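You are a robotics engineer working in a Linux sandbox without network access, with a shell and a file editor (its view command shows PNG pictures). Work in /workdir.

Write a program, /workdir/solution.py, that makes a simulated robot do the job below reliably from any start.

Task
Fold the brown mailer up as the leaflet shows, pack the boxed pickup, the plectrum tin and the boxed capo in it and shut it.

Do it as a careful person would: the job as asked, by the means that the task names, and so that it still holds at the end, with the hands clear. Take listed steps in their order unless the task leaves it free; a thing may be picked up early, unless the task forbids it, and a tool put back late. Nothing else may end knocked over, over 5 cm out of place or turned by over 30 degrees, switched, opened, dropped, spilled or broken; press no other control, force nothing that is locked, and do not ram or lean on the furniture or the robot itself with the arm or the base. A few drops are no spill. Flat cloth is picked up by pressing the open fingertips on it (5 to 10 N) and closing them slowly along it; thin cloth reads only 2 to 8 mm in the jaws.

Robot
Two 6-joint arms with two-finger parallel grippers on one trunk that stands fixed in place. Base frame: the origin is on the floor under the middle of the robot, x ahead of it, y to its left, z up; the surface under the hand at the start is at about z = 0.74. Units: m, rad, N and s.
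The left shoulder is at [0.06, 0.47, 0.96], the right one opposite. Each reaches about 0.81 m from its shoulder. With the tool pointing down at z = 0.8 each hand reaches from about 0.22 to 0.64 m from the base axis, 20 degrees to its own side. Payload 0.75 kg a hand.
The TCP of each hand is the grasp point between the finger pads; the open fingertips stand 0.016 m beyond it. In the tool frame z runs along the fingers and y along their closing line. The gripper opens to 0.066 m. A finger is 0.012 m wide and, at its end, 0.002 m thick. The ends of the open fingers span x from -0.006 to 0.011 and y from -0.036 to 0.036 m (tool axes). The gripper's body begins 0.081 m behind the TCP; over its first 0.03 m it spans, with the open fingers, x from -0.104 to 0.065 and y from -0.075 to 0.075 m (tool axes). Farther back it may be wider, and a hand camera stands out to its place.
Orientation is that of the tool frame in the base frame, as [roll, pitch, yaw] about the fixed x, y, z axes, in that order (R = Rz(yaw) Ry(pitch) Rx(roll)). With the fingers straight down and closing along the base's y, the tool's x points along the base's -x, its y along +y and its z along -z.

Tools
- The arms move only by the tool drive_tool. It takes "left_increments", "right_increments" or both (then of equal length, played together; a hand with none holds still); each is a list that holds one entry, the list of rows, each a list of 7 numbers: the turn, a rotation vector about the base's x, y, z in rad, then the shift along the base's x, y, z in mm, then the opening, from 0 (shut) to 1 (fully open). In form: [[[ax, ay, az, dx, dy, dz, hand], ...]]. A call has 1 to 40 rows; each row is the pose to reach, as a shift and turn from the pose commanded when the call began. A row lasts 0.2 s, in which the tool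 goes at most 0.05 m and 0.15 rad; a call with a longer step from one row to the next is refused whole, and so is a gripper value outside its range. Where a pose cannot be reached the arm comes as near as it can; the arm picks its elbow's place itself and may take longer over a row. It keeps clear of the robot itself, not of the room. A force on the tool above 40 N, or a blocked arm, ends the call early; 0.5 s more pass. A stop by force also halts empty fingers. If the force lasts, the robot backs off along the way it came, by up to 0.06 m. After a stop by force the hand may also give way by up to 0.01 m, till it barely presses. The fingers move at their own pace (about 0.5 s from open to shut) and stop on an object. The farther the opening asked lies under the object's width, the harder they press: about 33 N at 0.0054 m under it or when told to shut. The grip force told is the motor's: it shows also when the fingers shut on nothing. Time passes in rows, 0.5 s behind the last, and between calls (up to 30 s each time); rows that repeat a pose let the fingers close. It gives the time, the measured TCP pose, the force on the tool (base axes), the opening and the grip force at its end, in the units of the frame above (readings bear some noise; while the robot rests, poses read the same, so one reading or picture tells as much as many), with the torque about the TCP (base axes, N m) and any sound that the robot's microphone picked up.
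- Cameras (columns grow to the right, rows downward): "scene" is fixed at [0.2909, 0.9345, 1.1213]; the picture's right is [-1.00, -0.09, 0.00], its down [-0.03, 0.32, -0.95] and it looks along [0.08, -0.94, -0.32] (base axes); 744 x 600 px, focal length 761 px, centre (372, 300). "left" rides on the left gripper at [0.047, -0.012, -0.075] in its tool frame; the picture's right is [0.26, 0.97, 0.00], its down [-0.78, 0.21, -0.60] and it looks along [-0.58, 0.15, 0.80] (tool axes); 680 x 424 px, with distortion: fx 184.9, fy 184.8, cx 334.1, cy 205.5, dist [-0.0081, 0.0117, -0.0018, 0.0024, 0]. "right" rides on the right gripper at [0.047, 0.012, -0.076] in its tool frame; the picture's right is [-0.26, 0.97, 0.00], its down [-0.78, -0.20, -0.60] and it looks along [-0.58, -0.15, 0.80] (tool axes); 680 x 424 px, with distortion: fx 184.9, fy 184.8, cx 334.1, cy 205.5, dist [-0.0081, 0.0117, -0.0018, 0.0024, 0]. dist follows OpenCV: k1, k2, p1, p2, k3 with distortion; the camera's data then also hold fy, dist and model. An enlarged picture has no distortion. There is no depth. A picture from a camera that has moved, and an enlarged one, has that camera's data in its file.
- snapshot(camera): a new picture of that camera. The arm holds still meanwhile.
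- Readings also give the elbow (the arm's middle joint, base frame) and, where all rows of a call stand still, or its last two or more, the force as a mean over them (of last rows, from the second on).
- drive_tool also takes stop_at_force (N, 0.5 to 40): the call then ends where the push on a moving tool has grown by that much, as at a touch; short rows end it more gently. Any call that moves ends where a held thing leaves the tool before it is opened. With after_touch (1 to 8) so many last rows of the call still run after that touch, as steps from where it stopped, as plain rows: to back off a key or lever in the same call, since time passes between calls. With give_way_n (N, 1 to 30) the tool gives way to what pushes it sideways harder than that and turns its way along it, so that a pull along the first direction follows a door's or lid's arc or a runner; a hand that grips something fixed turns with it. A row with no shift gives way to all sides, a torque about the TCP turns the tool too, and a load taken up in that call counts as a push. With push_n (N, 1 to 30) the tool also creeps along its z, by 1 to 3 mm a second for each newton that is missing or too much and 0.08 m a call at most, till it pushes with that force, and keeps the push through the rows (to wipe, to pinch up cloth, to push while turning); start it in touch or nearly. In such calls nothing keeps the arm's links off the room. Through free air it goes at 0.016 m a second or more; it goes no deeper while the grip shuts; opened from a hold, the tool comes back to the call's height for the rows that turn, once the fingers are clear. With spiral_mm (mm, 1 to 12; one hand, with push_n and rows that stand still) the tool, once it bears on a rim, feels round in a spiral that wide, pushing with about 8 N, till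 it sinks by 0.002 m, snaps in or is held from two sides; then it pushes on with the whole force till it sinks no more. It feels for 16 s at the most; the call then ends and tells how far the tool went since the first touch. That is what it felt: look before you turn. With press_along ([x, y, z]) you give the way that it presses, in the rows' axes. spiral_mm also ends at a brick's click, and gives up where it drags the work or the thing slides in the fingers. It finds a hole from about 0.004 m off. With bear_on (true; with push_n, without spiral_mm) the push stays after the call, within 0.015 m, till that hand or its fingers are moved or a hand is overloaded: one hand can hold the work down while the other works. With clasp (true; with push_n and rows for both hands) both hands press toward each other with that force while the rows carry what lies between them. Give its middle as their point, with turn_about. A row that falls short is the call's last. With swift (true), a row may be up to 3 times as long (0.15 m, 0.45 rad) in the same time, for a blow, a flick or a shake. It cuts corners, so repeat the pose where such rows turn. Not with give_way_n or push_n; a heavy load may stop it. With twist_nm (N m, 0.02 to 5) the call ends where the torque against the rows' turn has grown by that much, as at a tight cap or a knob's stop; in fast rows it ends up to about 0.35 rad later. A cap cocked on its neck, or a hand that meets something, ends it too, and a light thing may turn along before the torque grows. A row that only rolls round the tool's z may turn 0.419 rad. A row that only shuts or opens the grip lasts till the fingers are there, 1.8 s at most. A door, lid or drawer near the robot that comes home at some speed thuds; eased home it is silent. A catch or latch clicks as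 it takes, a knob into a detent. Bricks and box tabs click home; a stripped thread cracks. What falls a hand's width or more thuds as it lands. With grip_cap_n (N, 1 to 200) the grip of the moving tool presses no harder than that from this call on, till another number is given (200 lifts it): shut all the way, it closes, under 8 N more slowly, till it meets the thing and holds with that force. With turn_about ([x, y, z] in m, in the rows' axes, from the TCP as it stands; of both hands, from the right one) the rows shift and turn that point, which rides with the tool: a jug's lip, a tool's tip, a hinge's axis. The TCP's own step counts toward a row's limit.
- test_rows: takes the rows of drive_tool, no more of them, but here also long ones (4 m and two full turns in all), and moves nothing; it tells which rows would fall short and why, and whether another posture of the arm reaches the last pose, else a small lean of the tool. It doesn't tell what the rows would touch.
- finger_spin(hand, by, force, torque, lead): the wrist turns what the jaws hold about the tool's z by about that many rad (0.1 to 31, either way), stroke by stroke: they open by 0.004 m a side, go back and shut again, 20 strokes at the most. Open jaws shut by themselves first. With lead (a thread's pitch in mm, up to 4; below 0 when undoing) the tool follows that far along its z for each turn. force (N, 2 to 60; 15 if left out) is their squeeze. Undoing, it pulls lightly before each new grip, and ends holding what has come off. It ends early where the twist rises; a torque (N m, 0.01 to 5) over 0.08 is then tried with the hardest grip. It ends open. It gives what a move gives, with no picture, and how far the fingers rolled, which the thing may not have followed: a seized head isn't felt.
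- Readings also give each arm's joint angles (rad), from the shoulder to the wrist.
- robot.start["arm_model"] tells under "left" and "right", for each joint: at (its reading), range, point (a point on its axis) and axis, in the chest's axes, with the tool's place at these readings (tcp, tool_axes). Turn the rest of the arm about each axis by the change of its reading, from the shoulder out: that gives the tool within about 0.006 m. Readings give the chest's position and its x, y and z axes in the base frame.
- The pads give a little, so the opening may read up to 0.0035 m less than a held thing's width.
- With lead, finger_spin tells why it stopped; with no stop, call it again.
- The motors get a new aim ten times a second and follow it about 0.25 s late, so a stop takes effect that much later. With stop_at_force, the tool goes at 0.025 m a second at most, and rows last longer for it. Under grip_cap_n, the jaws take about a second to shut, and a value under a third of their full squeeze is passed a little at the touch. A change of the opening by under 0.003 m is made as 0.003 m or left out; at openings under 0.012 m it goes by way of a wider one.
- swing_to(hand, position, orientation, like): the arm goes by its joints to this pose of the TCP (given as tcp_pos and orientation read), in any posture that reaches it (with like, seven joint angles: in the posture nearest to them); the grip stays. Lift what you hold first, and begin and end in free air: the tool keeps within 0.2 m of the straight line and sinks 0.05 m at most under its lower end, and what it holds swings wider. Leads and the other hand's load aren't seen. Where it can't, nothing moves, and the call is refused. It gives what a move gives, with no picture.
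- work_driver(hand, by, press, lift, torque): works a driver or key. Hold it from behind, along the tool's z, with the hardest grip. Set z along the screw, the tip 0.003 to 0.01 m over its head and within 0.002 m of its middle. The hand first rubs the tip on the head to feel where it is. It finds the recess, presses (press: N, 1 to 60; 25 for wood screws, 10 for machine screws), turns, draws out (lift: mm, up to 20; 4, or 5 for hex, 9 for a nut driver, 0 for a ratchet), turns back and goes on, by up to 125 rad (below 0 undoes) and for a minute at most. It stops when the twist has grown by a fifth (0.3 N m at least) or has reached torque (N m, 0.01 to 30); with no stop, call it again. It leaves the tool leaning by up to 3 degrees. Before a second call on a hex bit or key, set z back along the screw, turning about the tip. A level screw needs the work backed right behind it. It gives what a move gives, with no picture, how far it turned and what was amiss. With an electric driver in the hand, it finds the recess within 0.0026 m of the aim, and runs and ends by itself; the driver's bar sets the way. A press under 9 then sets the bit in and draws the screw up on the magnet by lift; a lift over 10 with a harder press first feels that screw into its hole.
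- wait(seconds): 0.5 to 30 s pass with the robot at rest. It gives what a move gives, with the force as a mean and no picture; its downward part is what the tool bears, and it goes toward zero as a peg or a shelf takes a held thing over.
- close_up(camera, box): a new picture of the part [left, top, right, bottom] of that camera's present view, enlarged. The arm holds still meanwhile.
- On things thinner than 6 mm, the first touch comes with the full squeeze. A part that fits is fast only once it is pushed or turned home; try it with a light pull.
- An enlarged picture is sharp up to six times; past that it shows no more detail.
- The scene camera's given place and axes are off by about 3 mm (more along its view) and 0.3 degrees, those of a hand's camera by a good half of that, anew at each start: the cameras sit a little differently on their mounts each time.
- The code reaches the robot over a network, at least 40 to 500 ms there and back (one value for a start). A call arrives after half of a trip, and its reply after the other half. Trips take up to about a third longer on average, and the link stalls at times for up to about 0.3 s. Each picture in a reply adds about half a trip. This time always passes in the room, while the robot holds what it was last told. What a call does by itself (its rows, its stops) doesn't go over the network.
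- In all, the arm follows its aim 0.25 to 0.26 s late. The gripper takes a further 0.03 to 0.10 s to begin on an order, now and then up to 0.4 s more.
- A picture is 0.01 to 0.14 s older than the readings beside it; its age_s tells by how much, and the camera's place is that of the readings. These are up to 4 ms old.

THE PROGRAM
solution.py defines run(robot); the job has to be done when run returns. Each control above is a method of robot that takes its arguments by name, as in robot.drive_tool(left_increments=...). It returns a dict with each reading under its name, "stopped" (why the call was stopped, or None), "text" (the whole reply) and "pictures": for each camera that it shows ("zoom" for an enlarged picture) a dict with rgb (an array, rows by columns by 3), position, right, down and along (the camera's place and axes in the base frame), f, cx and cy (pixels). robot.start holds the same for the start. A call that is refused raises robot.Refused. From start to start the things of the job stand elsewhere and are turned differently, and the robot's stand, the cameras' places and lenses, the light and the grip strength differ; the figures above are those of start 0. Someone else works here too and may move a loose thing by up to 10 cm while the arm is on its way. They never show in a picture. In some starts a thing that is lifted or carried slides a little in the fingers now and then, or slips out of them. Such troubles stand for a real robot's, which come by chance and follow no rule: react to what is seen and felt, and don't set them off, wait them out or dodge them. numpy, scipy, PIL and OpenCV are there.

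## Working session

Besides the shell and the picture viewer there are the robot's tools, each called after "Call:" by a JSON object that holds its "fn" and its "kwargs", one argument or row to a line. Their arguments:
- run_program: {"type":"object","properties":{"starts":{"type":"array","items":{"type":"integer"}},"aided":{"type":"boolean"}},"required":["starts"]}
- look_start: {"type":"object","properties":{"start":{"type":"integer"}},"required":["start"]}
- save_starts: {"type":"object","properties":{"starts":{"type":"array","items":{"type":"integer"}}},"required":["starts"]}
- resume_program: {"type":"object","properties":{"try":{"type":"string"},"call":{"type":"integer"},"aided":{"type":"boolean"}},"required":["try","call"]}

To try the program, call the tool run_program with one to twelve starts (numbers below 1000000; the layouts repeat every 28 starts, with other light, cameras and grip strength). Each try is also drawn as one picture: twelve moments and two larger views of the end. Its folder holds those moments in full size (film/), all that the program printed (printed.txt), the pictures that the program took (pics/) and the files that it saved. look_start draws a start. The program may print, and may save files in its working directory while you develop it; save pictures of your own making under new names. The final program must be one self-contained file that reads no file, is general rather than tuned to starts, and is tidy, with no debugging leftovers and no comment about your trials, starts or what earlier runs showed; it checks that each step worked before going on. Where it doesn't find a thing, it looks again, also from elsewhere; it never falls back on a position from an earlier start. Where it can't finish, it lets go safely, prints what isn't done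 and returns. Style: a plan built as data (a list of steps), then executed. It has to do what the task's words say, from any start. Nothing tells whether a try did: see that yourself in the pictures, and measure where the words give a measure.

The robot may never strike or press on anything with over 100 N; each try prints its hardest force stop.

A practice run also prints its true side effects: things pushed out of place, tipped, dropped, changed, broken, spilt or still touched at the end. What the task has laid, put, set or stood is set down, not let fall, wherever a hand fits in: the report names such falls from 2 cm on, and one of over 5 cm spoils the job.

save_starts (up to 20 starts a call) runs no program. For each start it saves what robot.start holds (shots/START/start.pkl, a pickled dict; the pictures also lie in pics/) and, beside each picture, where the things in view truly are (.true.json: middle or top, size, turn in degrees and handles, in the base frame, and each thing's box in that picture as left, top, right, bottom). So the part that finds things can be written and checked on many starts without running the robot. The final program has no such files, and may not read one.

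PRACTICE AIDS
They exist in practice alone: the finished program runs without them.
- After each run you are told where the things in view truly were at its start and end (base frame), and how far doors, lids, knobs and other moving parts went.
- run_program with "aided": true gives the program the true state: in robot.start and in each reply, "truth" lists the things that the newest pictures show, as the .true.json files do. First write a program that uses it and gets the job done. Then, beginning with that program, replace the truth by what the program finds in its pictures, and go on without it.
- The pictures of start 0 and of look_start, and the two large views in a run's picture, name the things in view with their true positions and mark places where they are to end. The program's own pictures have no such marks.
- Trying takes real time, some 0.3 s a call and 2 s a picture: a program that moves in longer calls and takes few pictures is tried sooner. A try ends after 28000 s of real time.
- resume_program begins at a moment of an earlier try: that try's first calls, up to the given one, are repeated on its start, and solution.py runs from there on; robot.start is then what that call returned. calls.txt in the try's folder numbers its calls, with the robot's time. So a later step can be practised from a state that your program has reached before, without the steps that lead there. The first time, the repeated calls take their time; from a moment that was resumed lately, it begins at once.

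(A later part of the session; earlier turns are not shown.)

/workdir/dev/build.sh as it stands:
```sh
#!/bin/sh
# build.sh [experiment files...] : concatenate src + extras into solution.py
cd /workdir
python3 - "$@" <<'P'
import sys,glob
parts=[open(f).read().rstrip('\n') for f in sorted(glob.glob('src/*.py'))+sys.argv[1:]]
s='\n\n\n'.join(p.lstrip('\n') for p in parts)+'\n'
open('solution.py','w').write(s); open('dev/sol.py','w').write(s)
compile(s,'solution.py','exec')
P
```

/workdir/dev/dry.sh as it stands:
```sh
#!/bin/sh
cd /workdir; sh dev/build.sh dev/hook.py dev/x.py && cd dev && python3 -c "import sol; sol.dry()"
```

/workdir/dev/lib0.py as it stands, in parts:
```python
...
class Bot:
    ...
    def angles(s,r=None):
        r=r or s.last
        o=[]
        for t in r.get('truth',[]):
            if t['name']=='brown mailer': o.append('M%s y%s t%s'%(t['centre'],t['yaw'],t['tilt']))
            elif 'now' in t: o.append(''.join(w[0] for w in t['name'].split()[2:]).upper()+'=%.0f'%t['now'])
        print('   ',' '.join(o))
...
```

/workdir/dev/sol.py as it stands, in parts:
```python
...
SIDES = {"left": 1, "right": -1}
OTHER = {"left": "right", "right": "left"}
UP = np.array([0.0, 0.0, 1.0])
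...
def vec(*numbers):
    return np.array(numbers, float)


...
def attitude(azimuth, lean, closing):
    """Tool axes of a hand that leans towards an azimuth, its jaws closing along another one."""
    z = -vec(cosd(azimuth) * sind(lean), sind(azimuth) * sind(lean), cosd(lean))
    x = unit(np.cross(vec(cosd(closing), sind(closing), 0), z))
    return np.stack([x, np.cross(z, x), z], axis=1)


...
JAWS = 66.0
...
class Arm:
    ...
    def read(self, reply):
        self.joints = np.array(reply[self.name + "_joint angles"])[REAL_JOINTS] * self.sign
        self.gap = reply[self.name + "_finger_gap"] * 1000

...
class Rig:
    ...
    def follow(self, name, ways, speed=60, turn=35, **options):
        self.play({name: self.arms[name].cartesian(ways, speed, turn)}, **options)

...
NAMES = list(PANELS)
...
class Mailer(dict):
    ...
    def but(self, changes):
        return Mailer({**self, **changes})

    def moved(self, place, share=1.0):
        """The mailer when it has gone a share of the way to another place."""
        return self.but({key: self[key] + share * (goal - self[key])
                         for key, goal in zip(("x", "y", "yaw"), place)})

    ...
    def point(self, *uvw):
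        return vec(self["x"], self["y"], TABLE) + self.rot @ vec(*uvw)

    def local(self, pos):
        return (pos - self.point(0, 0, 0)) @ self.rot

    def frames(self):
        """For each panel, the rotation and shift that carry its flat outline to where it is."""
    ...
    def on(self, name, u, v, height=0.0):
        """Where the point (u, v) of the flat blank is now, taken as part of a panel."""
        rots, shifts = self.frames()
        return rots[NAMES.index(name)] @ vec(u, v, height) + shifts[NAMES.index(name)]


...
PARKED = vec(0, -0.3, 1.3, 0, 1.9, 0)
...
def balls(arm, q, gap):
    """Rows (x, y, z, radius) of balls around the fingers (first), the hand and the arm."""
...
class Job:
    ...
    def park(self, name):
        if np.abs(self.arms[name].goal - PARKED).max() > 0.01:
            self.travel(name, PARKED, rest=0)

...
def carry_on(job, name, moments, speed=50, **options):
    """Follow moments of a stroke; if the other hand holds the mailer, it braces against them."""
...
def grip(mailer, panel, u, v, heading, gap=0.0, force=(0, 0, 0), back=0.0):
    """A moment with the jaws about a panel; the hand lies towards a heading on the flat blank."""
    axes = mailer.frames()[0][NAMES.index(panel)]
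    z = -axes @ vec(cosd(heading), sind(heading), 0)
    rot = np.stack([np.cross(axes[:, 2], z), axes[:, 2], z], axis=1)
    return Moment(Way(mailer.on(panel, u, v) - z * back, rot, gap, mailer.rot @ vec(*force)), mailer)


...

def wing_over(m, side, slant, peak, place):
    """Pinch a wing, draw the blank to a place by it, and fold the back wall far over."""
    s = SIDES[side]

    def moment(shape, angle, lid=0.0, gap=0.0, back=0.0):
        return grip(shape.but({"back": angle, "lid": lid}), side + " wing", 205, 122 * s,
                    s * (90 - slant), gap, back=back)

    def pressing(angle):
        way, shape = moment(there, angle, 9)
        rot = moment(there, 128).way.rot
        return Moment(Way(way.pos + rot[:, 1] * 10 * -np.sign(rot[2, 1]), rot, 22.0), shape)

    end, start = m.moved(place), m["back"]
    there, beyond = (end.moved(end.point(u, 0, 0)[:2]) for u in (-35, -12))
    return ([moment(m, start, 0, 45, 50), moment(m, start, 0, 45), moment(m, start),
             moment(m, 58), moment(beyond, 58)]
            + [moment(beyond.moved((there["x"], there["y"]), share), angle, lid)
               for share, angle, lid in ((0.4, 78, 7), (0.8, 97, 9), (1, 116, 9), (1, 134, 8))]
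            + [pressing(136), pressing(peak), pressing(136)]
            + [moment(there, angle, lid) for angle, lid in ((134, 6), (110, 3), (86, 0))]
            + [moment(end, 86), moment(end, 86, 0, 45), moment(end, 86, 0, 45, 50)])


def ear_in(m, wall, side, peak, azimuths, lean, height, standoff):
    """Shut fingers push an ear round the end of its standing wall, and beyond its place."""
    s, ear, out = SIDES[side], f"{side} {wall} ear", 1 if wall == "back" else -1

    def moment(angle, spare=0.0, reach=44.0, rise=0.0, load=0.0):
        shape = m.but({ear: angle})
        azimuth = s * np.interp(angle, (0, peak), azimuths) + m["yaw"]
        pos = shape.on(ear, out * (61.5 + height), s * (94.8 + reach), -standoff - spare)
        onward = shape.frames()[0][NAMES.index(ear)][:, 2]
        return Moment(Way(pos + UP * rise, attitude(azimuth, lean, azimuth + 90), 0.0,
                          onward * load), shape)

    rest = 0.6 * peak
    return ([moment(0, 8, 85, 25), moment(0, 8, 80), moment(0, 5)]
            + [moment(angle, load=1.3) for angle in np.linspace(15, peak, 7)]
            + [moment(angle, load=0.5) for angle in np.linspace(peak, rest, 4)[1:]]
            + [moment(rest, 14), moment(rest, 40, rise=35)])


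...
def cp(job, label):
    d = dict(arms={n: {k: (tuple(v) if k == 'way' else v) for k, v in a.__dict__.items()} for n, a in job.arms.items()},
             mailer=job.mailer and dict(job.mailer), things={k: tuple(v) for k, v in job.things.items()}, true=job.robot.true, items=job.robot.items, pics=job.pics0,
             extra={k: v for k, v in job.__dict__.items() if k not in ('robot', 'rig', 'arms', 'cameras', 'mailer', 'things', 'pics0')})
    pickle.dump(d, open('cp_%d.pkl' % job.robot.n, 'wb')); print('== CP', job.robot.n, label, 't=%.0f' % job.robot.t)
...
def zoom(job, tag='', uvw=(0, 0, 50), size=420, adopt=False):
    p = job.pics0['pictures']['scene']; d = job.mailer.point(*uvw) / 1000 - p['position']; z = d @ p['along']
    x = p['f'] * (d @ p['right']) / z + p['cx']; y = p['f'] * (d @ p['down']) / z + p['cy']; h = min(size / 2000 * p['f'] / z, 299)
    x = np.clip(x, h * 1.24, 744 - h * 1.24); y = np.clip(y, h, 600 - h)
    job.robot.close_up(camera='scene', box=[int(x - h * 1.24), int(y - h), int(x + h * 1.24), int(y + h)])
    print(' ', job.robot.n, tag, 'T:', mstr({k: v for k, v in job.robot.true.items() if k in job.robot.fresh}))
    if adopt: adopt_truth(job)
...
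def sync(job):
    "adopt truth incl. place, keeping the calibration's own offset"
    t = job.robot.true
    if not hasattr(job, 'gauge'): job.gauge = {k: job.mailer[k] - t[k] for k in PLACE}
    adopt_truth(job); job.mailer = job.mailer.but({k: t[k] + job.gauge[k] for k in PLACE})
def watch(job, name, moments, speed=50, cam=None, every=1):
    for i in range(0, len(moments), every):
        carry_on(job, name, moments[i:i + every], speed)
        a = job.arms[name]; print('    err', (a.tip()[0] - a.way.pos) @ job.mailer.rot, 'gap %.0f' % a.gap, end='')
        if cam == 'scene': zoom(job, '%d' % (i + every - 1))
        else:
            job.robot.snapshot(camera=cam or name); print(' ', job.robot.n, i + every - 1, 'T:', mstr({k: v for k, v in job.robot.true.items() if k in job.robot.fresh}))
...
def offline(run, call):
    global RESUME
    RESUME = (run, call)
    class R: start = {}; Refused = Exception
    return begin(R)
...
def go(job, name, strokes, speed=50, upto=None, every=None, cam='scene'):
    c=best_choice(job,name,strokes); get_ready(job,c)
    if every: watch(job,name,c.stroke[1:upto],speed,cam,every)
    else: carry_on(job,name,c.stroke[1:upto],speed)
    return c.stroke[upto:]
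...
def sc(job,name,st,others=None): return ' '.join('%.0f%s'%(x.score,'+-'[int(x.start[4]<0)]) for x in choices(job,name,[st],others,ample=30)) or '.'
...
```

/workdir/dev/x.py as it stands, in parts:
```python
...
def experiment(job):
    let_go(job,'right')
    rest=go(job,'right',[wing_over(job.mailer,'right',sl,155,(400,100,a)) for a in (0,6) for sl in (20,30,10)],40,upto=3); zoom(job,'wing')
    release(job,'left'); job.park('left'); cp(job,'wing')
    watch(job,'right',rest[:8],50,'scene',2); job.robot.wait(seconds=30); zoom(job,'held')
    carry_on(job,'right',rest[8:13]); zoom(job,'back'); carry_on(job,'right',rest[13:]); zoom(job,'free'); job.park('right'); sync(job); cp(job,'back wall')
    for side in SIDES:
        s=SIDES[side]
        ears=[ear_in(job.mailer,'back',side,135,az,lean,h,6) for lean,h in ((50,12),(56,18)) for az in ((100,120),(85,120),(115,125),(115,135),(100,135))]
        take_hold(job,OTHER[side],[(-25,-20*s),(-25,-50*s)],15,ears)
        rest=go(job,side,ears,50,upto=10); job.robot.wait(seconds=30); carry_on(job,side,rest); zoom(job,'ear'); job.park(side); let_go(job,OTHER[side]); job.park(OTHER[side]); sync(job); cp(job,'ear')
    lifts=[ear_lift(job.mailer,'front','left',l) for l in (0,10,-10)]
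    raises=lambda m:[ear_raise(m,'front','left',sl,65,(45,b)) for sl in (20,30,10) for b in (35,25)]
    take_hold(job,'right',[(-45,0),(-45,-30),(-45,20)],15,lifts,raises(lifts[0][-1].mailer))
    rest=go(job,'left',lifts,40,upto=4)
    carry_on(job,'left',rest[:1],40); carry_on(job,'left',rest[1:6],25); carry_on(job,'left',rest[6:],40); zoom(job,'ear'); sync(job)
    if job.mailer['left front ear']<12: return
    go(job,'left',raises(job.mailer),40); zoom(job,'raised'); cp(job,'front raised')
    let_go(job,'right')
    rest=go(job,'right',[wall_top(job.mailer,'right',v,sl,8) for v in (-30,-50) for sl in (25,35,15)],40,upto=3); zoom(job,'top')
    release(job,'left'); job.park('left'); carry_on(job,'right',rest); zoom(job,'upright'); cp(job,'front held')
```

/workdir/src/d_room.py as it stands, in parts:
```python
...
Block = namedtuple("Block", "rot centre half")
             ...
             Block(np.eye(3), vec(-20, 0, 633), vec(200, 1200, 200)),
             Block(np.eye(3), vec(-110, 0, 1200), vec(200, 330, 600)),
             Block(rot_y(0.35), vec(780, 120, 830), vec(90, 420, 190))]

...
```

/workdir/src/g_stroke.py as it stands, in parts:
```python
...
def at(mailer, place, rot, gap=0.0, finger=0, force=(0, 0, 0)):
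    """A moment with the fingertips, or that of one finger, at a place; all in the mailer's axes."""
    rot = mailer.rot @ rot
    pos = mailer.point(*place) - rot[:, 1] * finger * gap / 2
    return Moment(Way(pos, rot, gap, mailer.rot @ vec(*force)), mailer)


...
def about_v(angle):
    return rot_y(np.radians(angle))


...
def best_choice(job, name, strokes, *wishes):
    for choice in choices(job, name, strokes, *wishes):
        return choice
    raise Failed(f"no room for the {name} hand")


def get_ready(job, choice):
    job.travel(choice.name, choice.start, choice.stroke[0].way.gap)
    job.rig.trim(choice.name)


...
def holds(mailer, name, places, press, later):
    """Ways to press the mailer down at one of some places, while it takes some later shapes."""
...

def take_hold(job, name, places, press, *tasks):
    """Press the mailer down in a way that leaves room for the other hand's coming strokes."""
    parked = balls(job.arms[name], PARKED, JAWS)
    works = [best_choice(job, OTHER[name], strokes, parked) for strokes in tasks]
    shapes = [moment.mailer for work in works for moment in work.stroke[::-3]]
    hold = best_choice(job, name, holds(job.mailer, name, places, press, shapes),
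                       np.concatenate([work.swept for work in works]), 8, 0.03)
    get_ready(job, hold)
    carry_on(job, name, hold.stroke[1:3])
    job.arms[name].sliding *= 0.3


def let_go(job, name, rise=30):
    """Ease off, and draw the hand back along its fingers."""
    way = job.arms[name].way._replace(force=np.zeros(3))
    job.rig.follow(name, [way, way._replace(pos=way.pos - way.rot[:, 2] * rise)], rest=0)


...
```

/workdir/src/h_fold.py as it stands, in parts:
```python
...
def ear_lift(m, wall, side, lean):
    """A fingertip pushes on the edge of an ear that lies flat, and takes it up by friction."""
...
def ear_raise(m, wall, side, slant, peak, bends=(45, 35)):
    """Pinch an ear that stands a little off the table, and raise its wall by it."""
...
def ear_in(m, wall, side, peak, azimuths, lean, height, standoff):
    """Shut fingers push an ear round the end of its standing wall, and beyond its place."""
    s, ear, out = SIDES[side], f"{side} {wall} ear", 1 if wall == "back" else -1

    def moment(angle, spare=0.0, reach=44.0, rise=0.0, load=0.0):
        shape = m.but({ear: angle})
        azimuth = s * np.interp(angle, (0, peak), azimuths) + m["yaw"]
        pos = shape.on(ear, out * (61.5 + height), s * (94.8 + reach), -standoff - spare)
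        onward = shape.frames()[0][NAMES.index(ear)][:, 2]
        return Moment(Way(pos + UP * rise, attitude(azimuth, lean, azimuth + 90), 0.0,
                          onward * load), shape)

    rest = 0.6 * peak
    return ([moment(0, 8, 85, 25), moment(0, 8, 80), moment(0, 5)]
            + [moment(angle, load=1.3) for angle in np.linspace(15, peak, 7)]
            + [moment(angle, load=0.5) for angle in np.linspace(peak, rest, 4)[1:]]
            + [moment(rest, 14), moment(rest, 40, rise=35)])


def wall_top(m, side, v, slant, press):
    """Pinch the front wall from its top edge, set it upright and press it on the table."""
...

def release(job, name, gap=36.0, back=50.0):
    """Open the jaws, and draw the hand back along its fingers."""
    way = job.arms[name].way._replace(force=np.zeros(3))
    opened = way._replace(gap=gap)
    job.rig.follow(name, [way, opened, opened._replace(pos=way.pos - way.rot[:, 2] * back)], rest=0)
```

View /tmp/a.png

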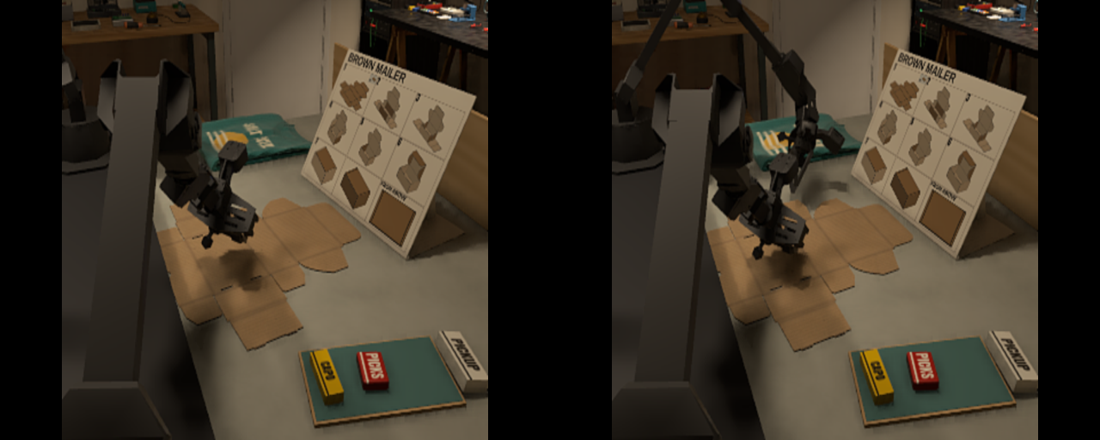

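```bash
cd /workdir; python3 - <<'P'
s=open('src/d_room.py').read()
s=s.replace("""             Block(np.eye(3), vec(-110, 0, 1200), vec(200, 330, 600)),
""","")
open('src/d_room.py','w').write(s)
P
sh dev/dry.sh | cut -c1-170
```

```text
  right 6 at [  86. -122.  143.] lean 70 az -86 close -180 cam [-0.2 -0.3 -0.9] q345 [-1.6 -1.1  1.1]
     via right [[1.2, 0.5, 1.8, -1.0, 0.4, 1.4], [0.8, 0.2, 1.8, -0.6, 0.6, 0.9]]
     via left [[0.1, 0.0, 2.3, -1.2, 1.3, 1.9]]
== wing t=27 back=80 LBE=20 x=316 y=105 yaw=4
== back wall t=61 back=86 LBE=20 x=400 y=100
  * left 9 at [ 74. 139.  18.] lean 56 az 100 close 10 cam [-0.1  0.6 -0.8] q345 [-1.5  1.   2.5]
  right 8 at [-25. -20.   5.] lean 30 az -120 close 150 cam [-0.4 -0.8 -0.5] q345 [ 0.   0.5 -0. ]
     via right [[0.8, 0.2, 1.4, 0.4, 1.2, 0.1]]
  left 9 at [ 74. 139.  18.] lean 56 az 100 close 10 cam [-0.1  0.6 -0.8] q345 [-1.5  1.   2.5]
     via left [[0.1, 0.5, 2.3, -1.7, 0.9, 2.7]]
     via right [[0.8, 0.4, 1.6, 0.1, 0.7, -0.1]]
== ear t=114 back=86 LBE=81 x=400 y=100
  * right 7 at [  74. -139.   18.] lean 56 az -100 close 170 cam [-0.1 -0.6 -0.8] q345 [ 1.6  0.7 -2.3]
  left 7 at [-25.  20.   5.] lean 30 az -178 close -88 cam [0.9 0.  0.5] q345 [0.8 0.6 1.4]
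     via left [[-0.6, -0.5, 1.7, 0.2, 1.7, -0.2]]
  right 7 at [  74. -139.   18.] lean 56 az -100 close 170 cam [-0.1 -0.6 -0.8] q345 [ 1.6  0.7 -2.3]
     via right [[0.1, 0.4, 2.1, 1.9, 0.5, -2.1]]
     via left [[-0.8, 0.3, 1.7, 0.5, 1.4, 1.2]]
== ear t=175 back=86 LBE=81 RBE=81 x=400 y=100
  * left 15 at [-82. 128.   3.] lean 6 az 90 close 90 cam [-1.  0.  0.] q345 [-0.2  0.6 -0.6]
  * left 13 at [-106.  109.   19.] lean 48 az 117 close 90 cam [-0.9 -0.2 -0.2] q345 [-2.5  0.7  1.8]
  right 6 at [-45. -30.   5.] lean 30 az -69 close 21 cam [-0.3  0.8  0.5] q345 [0.6 0.9 1.8]
     via right [[0.9, -0.3, 1.7, 0.9, 1.6, 0.8]]
  left 15 at [-82. 128.   3.] lean 6 az 90 close 90 cam [-1.  0.  0.] q345 [-0.2  0.6 -0.6]
     via left [[-0.5, 0.0, 2.2, -0.1, 0.7, -0.4]]
  left 13 at [-106.  109.   19.] lean 48 az 117 close 90 cam [-0.9 -0.2 -0.2] q345 [-2.5  0.7  1.8]
     via left [[-0.5, -0.1, 2.5, -1.1, 0.9, 0.3], [-0.3, 0.1, 2.7, -2.5, 0.8, 1.6]]
== front raised t=229 front=65 back=86 LFE=35 LBE=81 RBE=81 x=400 y=100
  right 14 at [-78. -30.  36.] lean 29 az -148 close 180 cam [ 0.1 -1.  -0.2] q345 [-0.5  0.7 -0.1]
     via right [[0.9, 0.7, 1.2, 0.5, 1.0, 1.9], [1.0, 0.7, 1.2, 0.1, 0.9, 1.0]]
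== front held t=266 front=90 back=86 LFE=35 LBE=81 RBE=81 x=400 y=100
cpu 4 s, robot 266 s
```

Call:
{"fn": "resume_program", "kwargs": {
  "try": "052_start2",
  "call": 68,
  "aided": true
}}

```text
start 2: the program ran to its end; ended at 419 s after 54 calls; force stops 0; side effects: wj order board was pushed out of place; picture: runs/054_start2/film.png
truly, at the start (base frame, m): brown mailer middle [0.307, 0.152, 0.741], turned -79.0 degrees; boxed pickup middle [0.437, -0.263, 0.758], turned -101.0 degrees; brown mailer inside top [0.311, 0.153, 0.743], turned -79.0 degrees; plectrum tin middle [0.358, -0.243, 0.756], turned -110.0 degrees; boxed capo middle [0.282, -0.224, 0.756], turned -99.0 degrees; brown mailer back wall middle [0.402, 0.17, 0.741], turned to -0.0 degrees (shut 90.0, open 0.0); brown mailer right outer wall middle [0.331, 0.021, 0.741], turned to 0.0 degrees (shut 90.0, open 0.0); brown mailer right back ear middle [0.423, 0.049, 0.741], turned to 0.0 degrees (shut 90.0, open 0.0); brown mailer right wall top middle [0.338, -0.018, 0.741], turned to 0.0 degrees (shut 90.0, open 0.0); brown mailer front wall middle [0.212, 0.135, 0.741], turned to 0.0 degrees (shut 90.0, open 0.0); brown mailer right front ear middle [0.235, 0.014, 0.741], turned to -0.0 degrees (shut 90.0, open 0.0); brown mailer right inner wall middle [0.345, -0.055, 0.741], turned to 0.0 degrees (shut 90.0, open 0.0); brown mailer lid middle [0.496, 0.188, 0.741], turned to -0.0 degrees (shut 90.0, open 0.0); brown mailer right lid wing middle [0.517, 0.076, 0.741], turned to 0.0 degrees (shut 90.0, open 0.0); brown mailer left outer wall middle [0.282, 0.284, 0.741], turned to 0.0 degrees (shut 90.0, open 0.0); brown mailer left back ear middle [0.378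, 0.29, 0.741], turned to 0.0 degrees (shut 90.0, open 0.0)
truly, at the end (base frame, m): brown mailer middle [0.321, 0.129, 0.741], turned -105.0 degrees; boxed pickup middle [0.606, -0.309, 0.754], turned -102.0 degrees; brown mailer inside top [0.325, 0.128, 0.743], turned -105.0 degrees; plectrum tin middle [0.456, -0.271, 0.756], turned -110.0 degrees; boxed capo middle [0.382, -0.253, 0.756], turned -99.0 degrees
truly, parts that move: brown mailer back wall turns from 90 (shut) to 0 (open) degrees: -0 at the start, -0 to 129.5 on the way, 58.1 at the end; brown mailer right outer wall turns from 90 (shut) to 0 (open) degrees: 0 at the start, 0 to 1.7 on the way, 0 at the end; brown mailer right back ear turns from 90 (shut) to 0 (open) degrees: 0 at the start, -2.1 to 124.1 on the way, 73.5 at the end; brown mailer right wall top turns from 90 (shut) to 0 (open) degrees: 0 at the start, 0 to 0.5 on the way, 0.4 at the end; brown mailer front wall turns from 90 (shut) to 0 (open) degrees: 0 at the start, 0 to 1.5 on the way, 0.9 at the end; brown mailer right front ear turns from 90 (shut) to 0 (open) degrees: -0 at the start, -0 to 1.6 on the way, 1.2 at the end; brown mailer right inner wall turns from 90 (shut) to 0 (open) degrees: 0 at the start, 0 to 0.3 on the way, 0.3 at the end; brown mailer lid turns from 90 (shut) to 0 (open) degrees: -0 at the start, -0.1 to 11.5 on the way, 0 at the end
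  right 6 at [  86. -122.  143.] lean 70 az -86 close -180 cam [-0.2 -0.3 -0.9] q345 [-1.6 -1.1  1.1]
  75 wing T: x=314 y=98 yaw=5 back=78 LBE=18
== CP 77 wing t=211
    err [ 0.7 -2.8 -1.2] gap 2  79 1 T: x=387 y=92 z=2 back=53 lid=4
    err [ 4.1 -1.3  2.9] gap 2  81 3 T: x=376 y=95 z=2 tilt=2 back=95 front=2 lid=9
    err [3.7 1.6 3.2] gap 2  83 5 T: x=370 y=102 z=5 tilt=2 back=130 RO=2 RBE=-2 RFE=2 lid=11
    err [2.2 2.4 1.8] gap 22  85 7 T: x=309 y=134 yaw=-23 back=63 RW=11 LBE=13
  87 held T: x=309 y=134 yaw=-23 back=63 RW=11 LBE=13
  89 back T: x=315 y=129 yaw=-18 back=54 RW=10 LBE=13
  91 free T: x=315 y=129 yaw=-18 back=54 RW=10 LBE=13
== CP 94 back wall t=274
  * left 13 at [ 77. 139.   5.] lean 50 az 85 close -5 cam [ 0.1  0.6 -0.8] q345 [-1.   1.2  2.4]
  right 7 at [-25. -20.   3.] lean 30 az -92 close 88 cam [-1.  0.  0.] q345 [0.  0.5 1.6]
  left 13 at [ 77. 139.   5.] lean 50 az 85 close -5 cam [ 0.1  0.6 -0.8] q345 [-1.   1.2  2.4]
  103 ear T: x=315 y=128 yaw=-18 back=56 LBE=79
== CP 106 ear t=343
  * right 3 at [  77. -139.    5.] lean 50 az -100 close 170 cam [-0.1 -0.6 -0.8] q345 [-0.2 -0.5  0.1]
  left 7 at [-25.  20.   5.] lean 30 az 95 close -175 cam [ 0.1 -0.9  0.5] q345 [-1.1  0.5 -1.1]
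  right 3 at [  77. -139.    5.] lean 50 az -100 close 170 cam [-0.1 -0.6 -0.8] q345 [-0.2 -0.5  0.1]
  117 ear T: x=322 y=129 yaw=-15 back=58 RBE=74 RW=10 LBE=79
== CP 122 ear t=419
  * left 15 at [-82. 128.   3.] lean 6 az 90 close 90 cam [-1.  0.  0.] q345 [-0.3  0.5 -0.2]
Traceback (most recent call last):
  File "solution.py", line 1215, in run
    try: experiment(job)
         ~~~~~~~~~~^^^^^
  File "solution.py", line 1315, in experiment
    take_hold(job,'right',[(-45,0),(-45,-30),(-45,20)],15,lifts,raises(lifts[0][-1].mailer))
    ~~~~~~~~~^^^^^^^^^^^^^^^^^^^^^^^^^^^^^^^^^^^^^^^^^^^^^^^^^^^^^^^^^^^^^^^^^^^^^^^^^^^^^^^
  File "solution.py", line 968, in take_hold
    works = [best_choice(job, OTHER[name], strokes, parked) for strokes in tasks]
             ~~~~~~~~~~~^^^^^^^^^^^^^^^^^^^^^^^^^^^^^^^^^^^
  File "solution.py", line 1292, in best_choice
    c = _best(job, name, strokes, *w); print('  *' if len(w) == 1 else ' ', desc(job, c)); return c
  File "solution.py", line 921, in best_choice
    raise Failed(f"no room for the {name} hand")
<run_path>.Failed: no room for the left hand
```

```bash
cd /workdir; python3 - <<'P'
s=open('src/h_fold.py').read()
i=s.index("def wing_over"); j=s.index("def ear_in")
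s=s[:i]+'''def wing_over(m, side, slant, peak, place):
    """Pinch a wing, draw the blank to a place by it, and fold the back wall far over."""
    s = SIDES[side]

    def moment(shape, angle, lid=0.0, gap=0.0, back=0.0, press=0.0):
        return grip(shape.but({"back": angle, "lid": lid}), side + " wing", 210, 118 * s,
                    s * (90 - slant), gap, (0, 0, -press), back)

    end, start = m.moved(place), m["back"]
    beyond = end.moved(end.point(23, 0, 0)[:2])
    return ([moment(m, start, 0, 45, 55), moment(m, start, 0, 45), moment(m, start),
             moment(m, 62), moment(beyond, 62)]
            + [moment(beyond.moved(place, share), angle, lid, press=press)
               for share, angle, lid, press in ((0.4, 80, 7, 0), (0.8, 98, 8, 0), (1, 116, 6, 2),
                                                (1, 134, 3, 3), (1, peak, 0, 4))]
            + [moment(end, angle) for angle in (134, 110, 84)]
            + [moment(end, 84, 0, 45), moment(end, 84, 0, 45, 55)])


'''+s[j:]
open('src/h_fold.py','w').write(s)
P
sh dev/build.sh dev/hook.py dev/x.py; cd dev; cat > t6.py <<'P'
from sol import *
job=offline('052_start2',68)
parked=balls(job.arms['left'],PARKED,JAWS)
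for pk in (145,150,155):
  for pl in ((340,100,0),(370,100,0),(400,100,0),(400,60,0),(370,100,10),(370,100,-10)):
    print(pk,pl,' | '.join('%d: %s'%(sl,sc(job,'right',wing_over(job.mailer,'right',sl,pk,pl),parked)) for sl in (20,30,40,50,60)))
P
python3 t6.py
```

```text
145 (340, 100, 0) 20: 17+ 7- | 30: . | 40: . | 50: . | 60: .
145 (370, 100, 0) 20: 17+ 11- | 30: 4- | 40: . | 50: . | 60: .
145 (400, 100, 0) 20: 2+ -6- | 30: . | 40: . | 50: . | 60: .
145 (400, 60, 0) 20: 7+ 5- | 30: 5+ -4- | 40: . | 50: . | 60: .
145 (370, 100, 10) 20: . | 30: . | 40: . | 50: . | 60: .
145 (370, 100, -10) 20: -3- | 30: . | 40: . | 50: . | 60: .
150 (340, 100, 0) 20: . | 30: . | 40: . | 50: . | 60: .
150 (370, 100, 0) 20: 17+ 11- | 30: 3- | 40: . | 50: . | 60: .
150 (400, 100, 0) 20: 2+ -6- | 30: . | 40: . | 50: . | 60: .
150 (400, 60, 0) 20: 5- | 30: 5+ -4- | 40: . | 50: . | 60: .
150 (370, 100, 10) 20: . | 30: . | 40: . | 50: . | 60: .
150 (370, 100, -10) 20: . | 30: . | 40: . | 50: . | 60: .
155 (340, 100, 0) 20: . | 30: . | 40: . | 50: . | 60: .
155 (370, 100, 0) 20: 3+ | 30: . | 40: . | 50: . | 60: .
155 (400, 100, 0) 20: 2+ -6- | 30: . | 40: . | 50: . | 60: .
155 (400, 60, 0) 20: 0- | 30: 3+ -4- | 40: . | 50: . | 60: .
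155 (370, 100, 10) 20: . | 30: . | 40: . | 50: . | 60: .
155 (370, 100, -10) 20: . | 30: . | 40: . | 50: . | 60: .
```

```bash
cd /workdir; python3 - <<'P'
s=open('src/h_fold.py').read()
s=s.replace('''    end, start = m.moved(place), m["back"]
    beyond = end.moved(end.point(23, 0, 0)[:2])
''','''    end, start = m.moved(place), m["back"]
    beyond, there = (end.moved(end.point(u, 0, 0)[:2]) for u in (-7, -30))
''').replace("[moment(beyond.moved(place, share), angle","[moment(beyond.moved(there.point(0, 0, 0)[:2], share), angle").replace("[moment(end, angle) for angle in (134, 110, 84)]\n            + [moment(end, 84, 0, 45)","[moment(there, angle) for angle in (134, 110, 84)]\n            + [moment(end, 84), moment(end, 84, 0, 45)")
open('src/h_fold.py','w').write(s)
s=open('dev/x.py').read()
s=s.replace("sl,155,(400,100,a)) for a in (0,6) for sl in (20,30,10)","sl,150,(400,100,a)) for a in (0,) for sl in (20,25,15)")
s=s.replace("""watch(job,'right',rest[:8],50,'scene',2); job.robot.wait(seconds=30); zoom(job,'held')
    carry_on(job,'right',rest[8:13]); zoom(job,'back'); carry_on(job,'right',rest[13:])""","""carry_on(job,'right',rest[:5]); watch(job,'right',rest[5:7],50,'scene',1); job.robot.wait(seconds=30); zoom(job,'held')
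    carry_on(job,'right',rest[7:11]); zoom(job,'back'); carry_on(job,'right',rest[11:])""")
open('dev/x.py','w').write(s)
P
sh dev/dry.sh | grep -v via | cut -c1-170
```

```text
  right 15 at [  87. -118.  148.] lean 70 az -86 close 0 cam [0.2 0.3 0.9] q345 [1.6 1.1 1.1]
== wing t=25 back=80 LBE=20 x=316 y=105 yaw=4
== back wall t=64 back=84 LBE=20 x=400 y=100
  * left 9 at [ 74. 139.  18.] lean 56 az 100 close 10 cam [-0.1  0.6 -0.8] q345 [-1.5  1.   2.5]
  right 8 at [-25. -20.   5.] lean 30 az -120 close 150 cam [-0.4 -0.8 -0.5] q345 [ 0.   0.5 -0. ]
  left 9 at [ 74. 139.  18.] lean 56 az 100 close 10 cam [-0.1  0.6 -0.8] q345 [-1.5  1.   2.5]
== ear t=110 back=84 LBE=81 x=400 y=100
  * right 7 at [  74. -139.   18.] lean 56 az -100 close 170 cam [-0.1 -0.6 -0.8] q345 [ 1.6  0.7 -2.3]
  left 7 at [-25.  20.   5.] lean 30 az 82 close 172 cam [-0.1 -0.9  0.5] q345 [-0.9  0.6 -1.4]
  right 7 at [  74. -139.   18.] lean 56 az -100 close 170 cam [-0.1 -0.6 -0.8] q345 [ 1.6  0.7 -2.3]
== ear t=171 back=84 LBE=81 RBE=81 x=400 y=100
  * left 15 at [-82. 128.   3.] lean 6 az 90 close 90 cam [-1.  0.  0.] q345 [-0.2  0.6 -0.6]
  * left 13 at [-106.  109.   19.] lean 48 az 117 close 90 cam [-0.9 -0.2 -0.2] q345 [-2.5  0.7  1.8]
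  right 6 at [-45. -30.   5.] lean 30 az -69 close 21 cam [-0.3  0.8  0.5] q345 [0.6 0.9 1.8]
  left 15 at [-82. 128.   3.] lean 6 az 90 close 90 cam [-1.  0.  0.] q345 [-0.2  0.6 -0.6]
  left 13 at [-106.  109.   19.] lean 48 az 117 close 90 cam [-0.9 -0.2 -0.2] q345 [-2.5  0.7  1.8]
== front raised t=230 front=65 back=84 LFE=35 LBE=81 RBE=81 x=400 y=100
  right 14 at [-78. -30.  36.] lean 29 az -148 close 180 cam [ 0.1 -1.  -0.2] q345 [-0.5  0.7 -0.1]
== front held t=265 front=90 back=84 LFE=35 LBE=81 RBE=81 x=400 y=100
cpu 4 s, robot 265 s
```

Call:
{"fn": "resume_program", "kwargs": {
  "try": "052_start2",
  "call": 68,
  "aided": true
}}

```text
start 2: the program ran to its end; ended at 464 s after 68 calls; force stops 0; side effects: wj order board was pushed out of place; wj box front is still touched; picture: runs/055_start2/film.png
truly, at the start (base frame, m): brown mailer middle [0.307, 0.152, 0.741], turned -79.0 degrees; boxed pickup middle [0.437, -0.263, 0.758], turned -101.0 degrees; brown mailer inside top [0.311, 0.153, 0.743], turned -79.0 degrees; plectrum tin middle [0.358, -0.243, 0.756], turned -110.0 degrees; boxed capo middle [0.282, -0.224, 0.756], turned -99.0 degrees; brown mailer back wall middle [0.402, 0.17, 0.741], turned to -0.0 degrees (shut 90.0, open 0.0); brown mailer right outer wall middle [0.331, 0.021, 0.741], turned to 0.0 degrees (shut 90.0, open 0.0); brown mailer right back ear middle [0.423, 0.049, 0.741], turned to 0.0 degrees (shut 90.0, open 0.0); brown mailer right wall top middle [0.338, -0.018, 0.741], turned to 0.0 degrees (shut 90.0, open 0.0); brown mailer front wall middle [0.212, 0.135, 0.741], turned to 0.0 degrees (shut 90.0, open 0.0); brown mailer right front ear middle [0.235, 0.014, 0.741],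 turned to -0.0 degrees (shut 90.0, open 0.0); brown mailer right inner wall middle [0.345, -0.055, 0.741], turned to 0.0 degrees (shut 90.0, open 0.0); brown mailer lid middle [0.496, 0.188, 0.741], turned to -0.0 degrees (shut 90.0, open 0.0); brown mailer right lid wing middle [0.517, 0.076, 0.741], turned to 0.0 degrees (shut 90.0, open 0.0); brown mailer left outer wall middle [0.282, 0.284, 0.741], turned to 0.0 degrees (shut 90.0, open 0.0); brown mailer left back ear middle [0.378, 0.29, 0.741], turned to 0.0 degrees (shut 90.0, open 0.0)
truly, at the end (base frame, m): brown mailer middle [0.407, 0.097, 0.741], turned -93.0 degrees; boxed pickup middle [0.606, -0.309, 0.754], turned -102.0 degrees; brown mailer inside top [0.411, 0.097, 0.743], turned -93.0 degrees; plectrum tin middle [0.456, -0.271, 0.756], turned -110.0 degrees; boxed capo middle [0.382, -0.253, 0.756], turned -99.0 degrees; brown mailer front wall middle [0.344, 0.1, 0.777], turned to 87.3 degrees (shut 90.0, open 0.0); brown mailer right front ear middle [0.339, -0.023, 0.776], turned to 1.1 degrees (shut 90.0, open 0.0); brown mailer right outer wall middle [0.401, -0.037, 0.742], turned to 0.3 degrees (shut 90.0, open 0.0); brown mailer back wall middle [0.476, 0.094, 0.776], turned to 77.1 degrees (shut 90.0, open 0.0); brown mailer left front ear middle [0.359, 0.22, 0.776], turned to 20.9 degrees (shut 90.0, open 0.0); brown mailer right wall top middle [0.399, -0.076, 0.742], turned to 0.5 degrees (shut 90.0, open 0.0); brown mailer right back ear middle [0.476, -0.028, 0.774], turned to -11.7 degrees (shut 90.0, open 0.0); brown mailer lid middle [0.496, 0.093, 0.87], turned to 1.9 degrees (shut 90.0, open 0.0); brown mailer left back ear middle [0.454, 0.195, 0.781], turned to 78.0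 degrees (shut 90.0, open 0.0); brown mailer right lid wing middle [0.491, -0.021, 0.87], turned to -1.0 degrees (shut 90.0, open 0.0); brown mailer left outer wall middle [0.413, 0.231, 0.742], turned to 0.3 degrees (shut 90.0, open 0.0)
truly, parts that move: brown mailer back wall turns from 90 (shut) to 0 (open) degrees: -0 at the start, -0 to 146.7 on the way, 77.1 at the end; brown mailer right outer wall turns from 90 (shut) to 0 (open) degrees: 0 at the start, 0 to 1.5 on the way, 0.3 at the end; brown mailer right back ear turns from 90 (shut) to 0 (open) degrees: 0 at the start, -25.3 to 0 on the way, -11.7 at the end; brown mailer right wall top turns from 90 (shut) to 0 (open) degrees: 0 at the start, 0 to 0.6 on the way, 0.5 at the end; brown mailer front wall turns from 90 (shut) to 0 (open) degrees: 0 at the start, 0 to 87.3 on the way, 87.3 at the end; brown mailer right front ear turns from 90 (shut) to 0 (open) degrees: -0 at the start, -0 to 1.4 on the way, 1.1 at the end; brown mailer right inner wall turns from 90 (shut) to 0 (open) degrees: 0 at the start, 0 to 0 on the way, -0 at the end; brown mailer lid turns from 90 (shut) to 0 (open) degrees: -0 at the start, -0.1 to 15.2 on the way, 1.9 at the end
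  right 15 at [  87. -118.  148.] lean 70 az -86 close 0 cam [0.2 0.3 0.9] q345 [1.6 1.1 1.1]
  73 wing T: x=313 y=99 yaw=5 back=78 LBE=18
== CP 75 wing t=206
    err [-1.5 -0.9 -2.7] gap 2  78 0 T: x=374 y=98 z=3 back=133 RO=2 RBE=-2 lid=6
    err [2.2 0.6 0.9] gap 2  80 1 T: x=372 y=99 z=2 back=140 RBE=-7 lid=15 RW=3
  82 held T: x=370 y=97 back=147 RBE=-25 lid=8 RW=2
  84 back T: x=402 y=102 yaw=-2 z=3 back=82 RBE=-12 lid=2
  86 free T: x=402 y=102 yaw=-2 back=82 RBE=-12 lid=2
== CP 87 back wall t=261
  * left 12 at [ 75. 139.  18.] lean 56 az 100 close 10 cam [-0.1  0.6 -0.8] q345 [-1.4  1.   2.5]
  right 8 at [-25. -20.   5.] lean 30 az -117 close 153 cam [-0.4 -0.8 -0.5] q345 [ 0.   0.5 -0. ]
  left 12 at [ 75. 139.  18.] lean 56 az 100 close 10 cam [-0.1  0.6 -0.8] q345 [-1.4  1.   2.5]
  96 ear T: x=401 y=99 yaw=-2 back=77 RBE=-12 LBE=78
== CP 99 ear t=330
  * right 3 at [  76. -139.   16.] lean 56 az -115 close 155 cam [-0.2 -0.5 -0.8] q345 [-0.9 -0.5  0.5]
  left 7 at [-25.  20.   5.] lean 30 az 84 close 174 cam [-0.1 -0.9  0.5] q345 [-0.9  0.6 -1.4]
  right 3 at [  76. -139.   16.] lean 56 az -115 close 155 cam [-0.2 -0.5 -0.8] q345 [-0.9 -0.5  0.5]
  109 ear T: x=402 y=99 yaw=-2 back=77 RBE=-12 LBE=78
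== CP 114 ear t=406
  * left 15 at [-82. 128.   3.] lean 6 az 90 close 90 cam [-1.  0.  0.] q345 [-0.2  0.6 -0.5]
  * left 11 at [-106.  109.   19.] lean 48 az 117 close 91 cam [-0.9 -0.2 -0.2] q345 [-2.4  0.7  1.8]
  right 7 at [-45.  -0.   6.] lean 42 az -65 close 25 cam [-0.3  0.7  0.7] q345 [0.8 0.9 1.6]
  left 15 at [-82. 128.   3.] lean 6 az 90 close 90 cam [-1.  0.  0.] q345 [-0.2  0.6 -0.5]
  124 ear T: x=402 y=97 yaw=-2 back=77 RBE=-12 lid=2 LBE=78 LFE=20
  left 11 at [-106.  109.   19.] lean 48 az 117 close 90 cam [-0.9 -0.2 -0.2] q345 [-2.4  0.7  1.8]
  127 raised T: x=402 y=97 yaw=-2 back=77 RBE=-12 front=64 LBE=78 LFE=36
== CP 127 front raised t=441
  right 15 at [-78. -30.  36.] lean 35 az -132 close -180 cam [ 0.2 -0.9 -0.4] q345 [-0.6  0.5  0.1]
  132 top T: x=406 y=96 yaw=-4 back=77 front=63 LBE=78 LFE=33
  136 upright T: x=407 y=97 yaw=-3 back=77 RBE=-12 front=87 lid=2 LBE=78 LFE=21
== CP 136 front held t=464
```

```bash
cd /workdir
python3 - <<'P'
s=open('src/h_fold.py').read()
s=s.replace('''    rest = 0.6 * peak
    return ([moment(0, 8, 85, 25), moment(0, 8, 80), moment(0, 5)]
            + [moment(angle, load=1.3) for angle in np.linspace(15, peak, 7)]''','''    start, rest = m[ear] - 4, 0.6 * peak
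    return ([moment(start, 8, 85, 25), moment(start, 8, 80), moment(start, 5)]
            + [moment(angle, load=1.3) for angle in np.linspace(start + 15, peak, 7)]''')
s=s.replace('''def release(job''','''def flap_roll(m, side, u, tilt):
    """From under a side flap's tip: raise it, roll it over the ears and squeeze its tabs home."""
    s = SIDES[side]
    outer, top, inner = (f"{side} {name}" for name in ("outer", "top", "inner"))

    def moment(angles, reach, lean, gap=0.0, load=0.0, standoff=2.5, rise=0.0):
        shape = m.but(dict(zip((outer, top, inner), angles)))
        if angles[0] > 60:
            shape = shape.but({f"{side} {wall} ear": 90 for wall in ("front", "back")})
        tip = shape.on(inner, u, s * (176.3 + reach), -standoff) + UP * rise
        onward = shape.frames()[0][NAMES.index(inner)][:, 2] @ m.rot
        return at(shape, m.local(tip), about_v(-tilt) @ attitude(90 * s, lean, 90), gap, -s,
                  onward * load)

    flat, home = (0, 0, 0), (90, 90, 90)
    squeeze = at(moment(home, 54, 0).mailer, (u, 94.7 * s, 18), about_v(-tilt) @ attitude(0, 0, 90))
    return [moment(flat, 100, 44, rise=40), moment(flat, 100, 44, rise=9),
            moment(flat, 50, 44, rise=9),
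            moment((12, 3, 3), 48, 44, load=0.8), moment((30, 6, 6), 48, 44, load=1),
            moment((50, 6, 6), 48, 40, load=1), moment((70, 6, 6), 48, 33, load=1),
            moment((90, 6, 6), 48, 26, load=1.2), moment((91, 25, 13), 46, 12, 30, 2.5),
            moment((91, 50, 13), 43, 4, 66, 2.8), moment((91, 77, 13), 40, 0, 66, 3),
            moment((91, 90, 30), 42, 0, 66, 2.5), moment((91, 90, 55), 48, 0, 44, 2),
            moment((91, 90, 72), 53, 0, 28, 1), squeeze,
            squeeze._replace(way=squeeze.way._replace(gap=30.0)),
            squeeze._replace(way=squeeze.way._replace(gap=30.0, pos=squeeze.way.pos + UP * 75))]


def release(job''')
open('src/h_fold.py','w').write(s)
s=open('src/g_stroke.py').read()
s=s.replace('''def take_hold(job, name, places, press, *tasks):
    """Press the mailer down in a way that leaves room for the other hand's coming strokes."""
    parked = balls(job.arms[name], PARKED, JAWS)
    works = [best_choice(job, OTHER[name], strokes, parked) for strokes in tasks]
    shapes = [moment.mailer for work in works for moment in work.stroke[::-3]]
    hold = best_choice(job, name, holds(job.mailer, name, places, press, shapes),
                       np.concatenate([work.swept for work in works]), 8, 0.03)
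''','''def needs(job, name, tasks):
    """The room that an arm takes now and for some coming strokes, and the shapes they lead to."""
    arm, parked = job.arms[name], balls(job.arms[OTHER[name]], PARKED, JAWS)
    works = [best_choice(job, name, strokes, parked) for strokes in tasks]
    return (np.concatenate([balls(arm, arm.goal, arm.way.gap)] + [work.swept for work in works]),
            [moment.mailer for work in works for moment in work.stroke[::-3]])


def take_hold(job, name, places, press, *tasks):
    """Press the mailer down in a way that leaves room for the other hand's coming strokes."""
    taken, shapes = needs(job, OTHER[name], tasks)
    hold = best_choice(job, name, holds(job.mailer, name, places, press, shapes), taken, 8, 0.03)
''')
open('src/g_stroke.py','w').write(s)
P
cat > dev/x.py <<'P'
RESUME = ('055_start2',87)
def front_ears(m,side):
    s=SIDES[side]
    return [ear_in(m,'front',side,135,(az,az),lean,40,10) for lean in (12,25) for az in (90,135,180,45)]
def flaps(m,side): return [flap_roll(m,side,u,t) for u,t in ((-5,5),(-5,12),(-15,5),(-15,12))]
def hold_wall(job,name,*tasks):
    s=SIDES[name]; taken,shapes=needs(job,OTHER[name],tasks)
    c=best_choice(job,name,[wall_top(job.mailer,name,v*s,sl,8) for v in (30,50,65) for sl in (25,35,45,15)],taken,8,.03)
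    get_ready(job,c); carry_on(job,name,c.stroke[1:3],40)
    release(job,OTHER[name]); job.park(OTHER[name]); carry_on(job,name,c.stroke[3:])
def shift(job,name,d,force):
    w=job.arms[name].way; job.rig.follow(name,[w._replace(pos=w.pos+d,force=force)],40)
def do_flap(job,side):
    h=OTHER[side]
    c=best_choice(job,side,flaps(job.mailer,side)); get_ready(job,c); carry_on(job,side,c.stroke[1:2])
    shift(job,h,0*UP,0*UP); shift(job,h,40*UP,0*UP); zoom(job,'lifted')
    job.rig.follow(side,[c.stroke[2].way]); zoom(job,'under')
    shift(job,h,-40*UP,0*UP); shift(job,h,0*UP,-8*UP); zoom(job,'lowered'); cp(job,'under')
    watch(job,side,c.stroke[3:15],40,'scene',2); carry_on(job,side,c.stroke[15:]); zoom(job,'done'); job.park(side)
def experiment(job):
    for side in SIDES:
        s=SIDES[side]
        ears=[ear_in(job.mailer,'back',side,135,az,lean,h,6) for lean,h in ((50,12),(56,18)) for az in ((100,120),(85,120),(115,125),(115,135),(100,135))]
        take_hold(job,OTHER[side],[(-25,-20*s),(-25,-50*s)],15,ears)
        rest=go(job,side,ears,50,upto=10); job.robot.wait(seconds=30); carry_on(job,side,rest); job.park(side); let_go(job,OTHER[side]); job.park(OTHER[side]); zoom(job,'ear'); sync(job); cp(job,'ear')
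    lifts=[ear_lift(job.mailer,'front','left',l) for l in (0,10,-10)]
    raises=lambda m:[ear_raise(m,'front','left',sl,65,(45,b)) for sl in (20,30,10) for b in (35,25)]
    take_hold(job,'right',[(-45,0),(-45,-30),(-45,20)],15,lifts,raises(lifts[0][-1].mailer))
    rest=go(job,'left',lifts,40,upto=4)
    carry_on(job,'left',rest[:1],40); carry_on(job,'left',rest[1:6],25); carry_on(job,'left',rest[6:],40); zoom(job,'ear'); sync(job)
    if job.mailer['left front ear']<12: return
    go(job,'left',raises(job.mailer),40); zoom(job,'raised')
    let_go(job,'right')
    up=job.mailer.but({'front':90,'left front ear':20})
    hold_wall(job,'right',front_ears(up,'left')); job.mailer=up; zoom(job,'held'); cp(job,'front held')
    for side in SIDES:
        rest=go(job,side,front_ears(job.mailer,side),50,upto=10); zoom(job,'peak'); job.robot.wait(seconds=30); carry_on(job,side,rest); zoom(job,'ear')
        if side=='left': hold_wall(job,'left',front_ears(job.mailer,'right'),flaps(job.mailer,'right')); zoom(job,'swapped')
        cp(job,'front ear')
    do_flap(job,'right'); cp(job,'flap')
    hold_wall(job,'right',flaps(job.mailer,'left')); do_flap(job,'left'); release(job,'right'); job.park('right'); zoom(job,'box'); cp(job,'box')
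P
sh dev/dry.sh | grep -v via | cut -c1-170
```

```text
  * left 14 at [ 63. 140.  13.] lean 50 az 116 close 26 cam [-0.3  0.6 -0.8] q345 [-1.7  0.7  2.5]
  right 8 at [-25. -20.   5.] lean 30 az -117 close 153 cam [-0.4 -0.8 -0.5] q345 [ 0.   0.5 -0. ]
  left 14 at [ 63. 140.  13.] lean 50 az 116 close 26 cam [-0.3  0.6 -0.8] q345 [-1.7  0.7  2.5]
== ear t=52 back=82 lid=2 LBE=81 RBE=-12 x=397 y=104 yaw=-2
  * right 3 at [  86. -134.   16.] lean 56 az -115 close 155 cam [-0.2 -0.5 -0.8] q345 [-1.  -0.5  0.6]
  left 7 at [-25.  20.   5.] lean 30 az 84 close 174 cam [-0.1 -0.9  0.5] q345 [-0.9  0.6 -1.4]
  right 3 at [  86. -134.   16.] lean 56 az -115 close 155 cam [-0.2 -0.5 -0.8] q345 [-1.  -0.5  0.6]
== ear t=106 back=82 lid=2 LBE=81 RBE=81 x=397 y=104 yaw=-2
  * left 15 at [-82. 128.   3.] lean 6 az 90 close 90 cam [-1.  0.  0.] q345 [-0.2  0.6 -0.5]
  * left 13 at [-106.  109.   19.] lean 48 az 117 close 91 cam [-0.9 -0.2 -0.2] q345 [-2.4  0.7  1.8]
  right 6 at [-45. -30.   5.] lean 30 az -66 close 24 cam [-0.4  0.8  0.5] q345 [0.6 0.9 1.8]
  left 15 at [-82. 128.   3.] lean 6 az 90 close 90 cam [-1.  0.  0.] q345 [-0.2  0.6 -0.5]
  left 13 at [-106.  109.   19.] lean 48 az 117 close 91 cam [-0.9 -0.2 -0.2] q345 [-2.4  0.7  1.8]
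  * left 14 at [-64. 141.  41.] lean 12 az 90 close 0 cam [-0.   1.  -0.2] q345 [-0.4  0.7  1.4]
  ~~~~~~~~~~^^^^^
  File "/workdir/dev/sol.py", line 1363, in experiment
    hold_wall(job,'right',front_ears(up,'left')); job.mailer=up; zoom(job,'held'); cp(job,'front held')
    ~~~~~~~~~^^^^^^^^^^^^^^^^^^^^^^^^^^^^^^^^^^^
  File "/workdir/dev/sol.py", line 1336, in hold_wall
    c=best_choice(job,name,[wall_top(job.mailer,name,v*s,sl,8) for v in (30,50,65) for sl in (25,35,45,15)],taken,8,.03)
  File "/workdir/dev/sol.py", line 1320, in best_choice
    c = _best(job, name, strokes, *w); print('  *' if len(w) == 1 else ' ', desc(job, c)); return c
  File "/workdir/dev/sol.py", line 921, in best_choice
    raise Failed(f"no room for the {name} hand")
sol.Failed: no room for the right hand

cpu 2 s, robot 164 s
```

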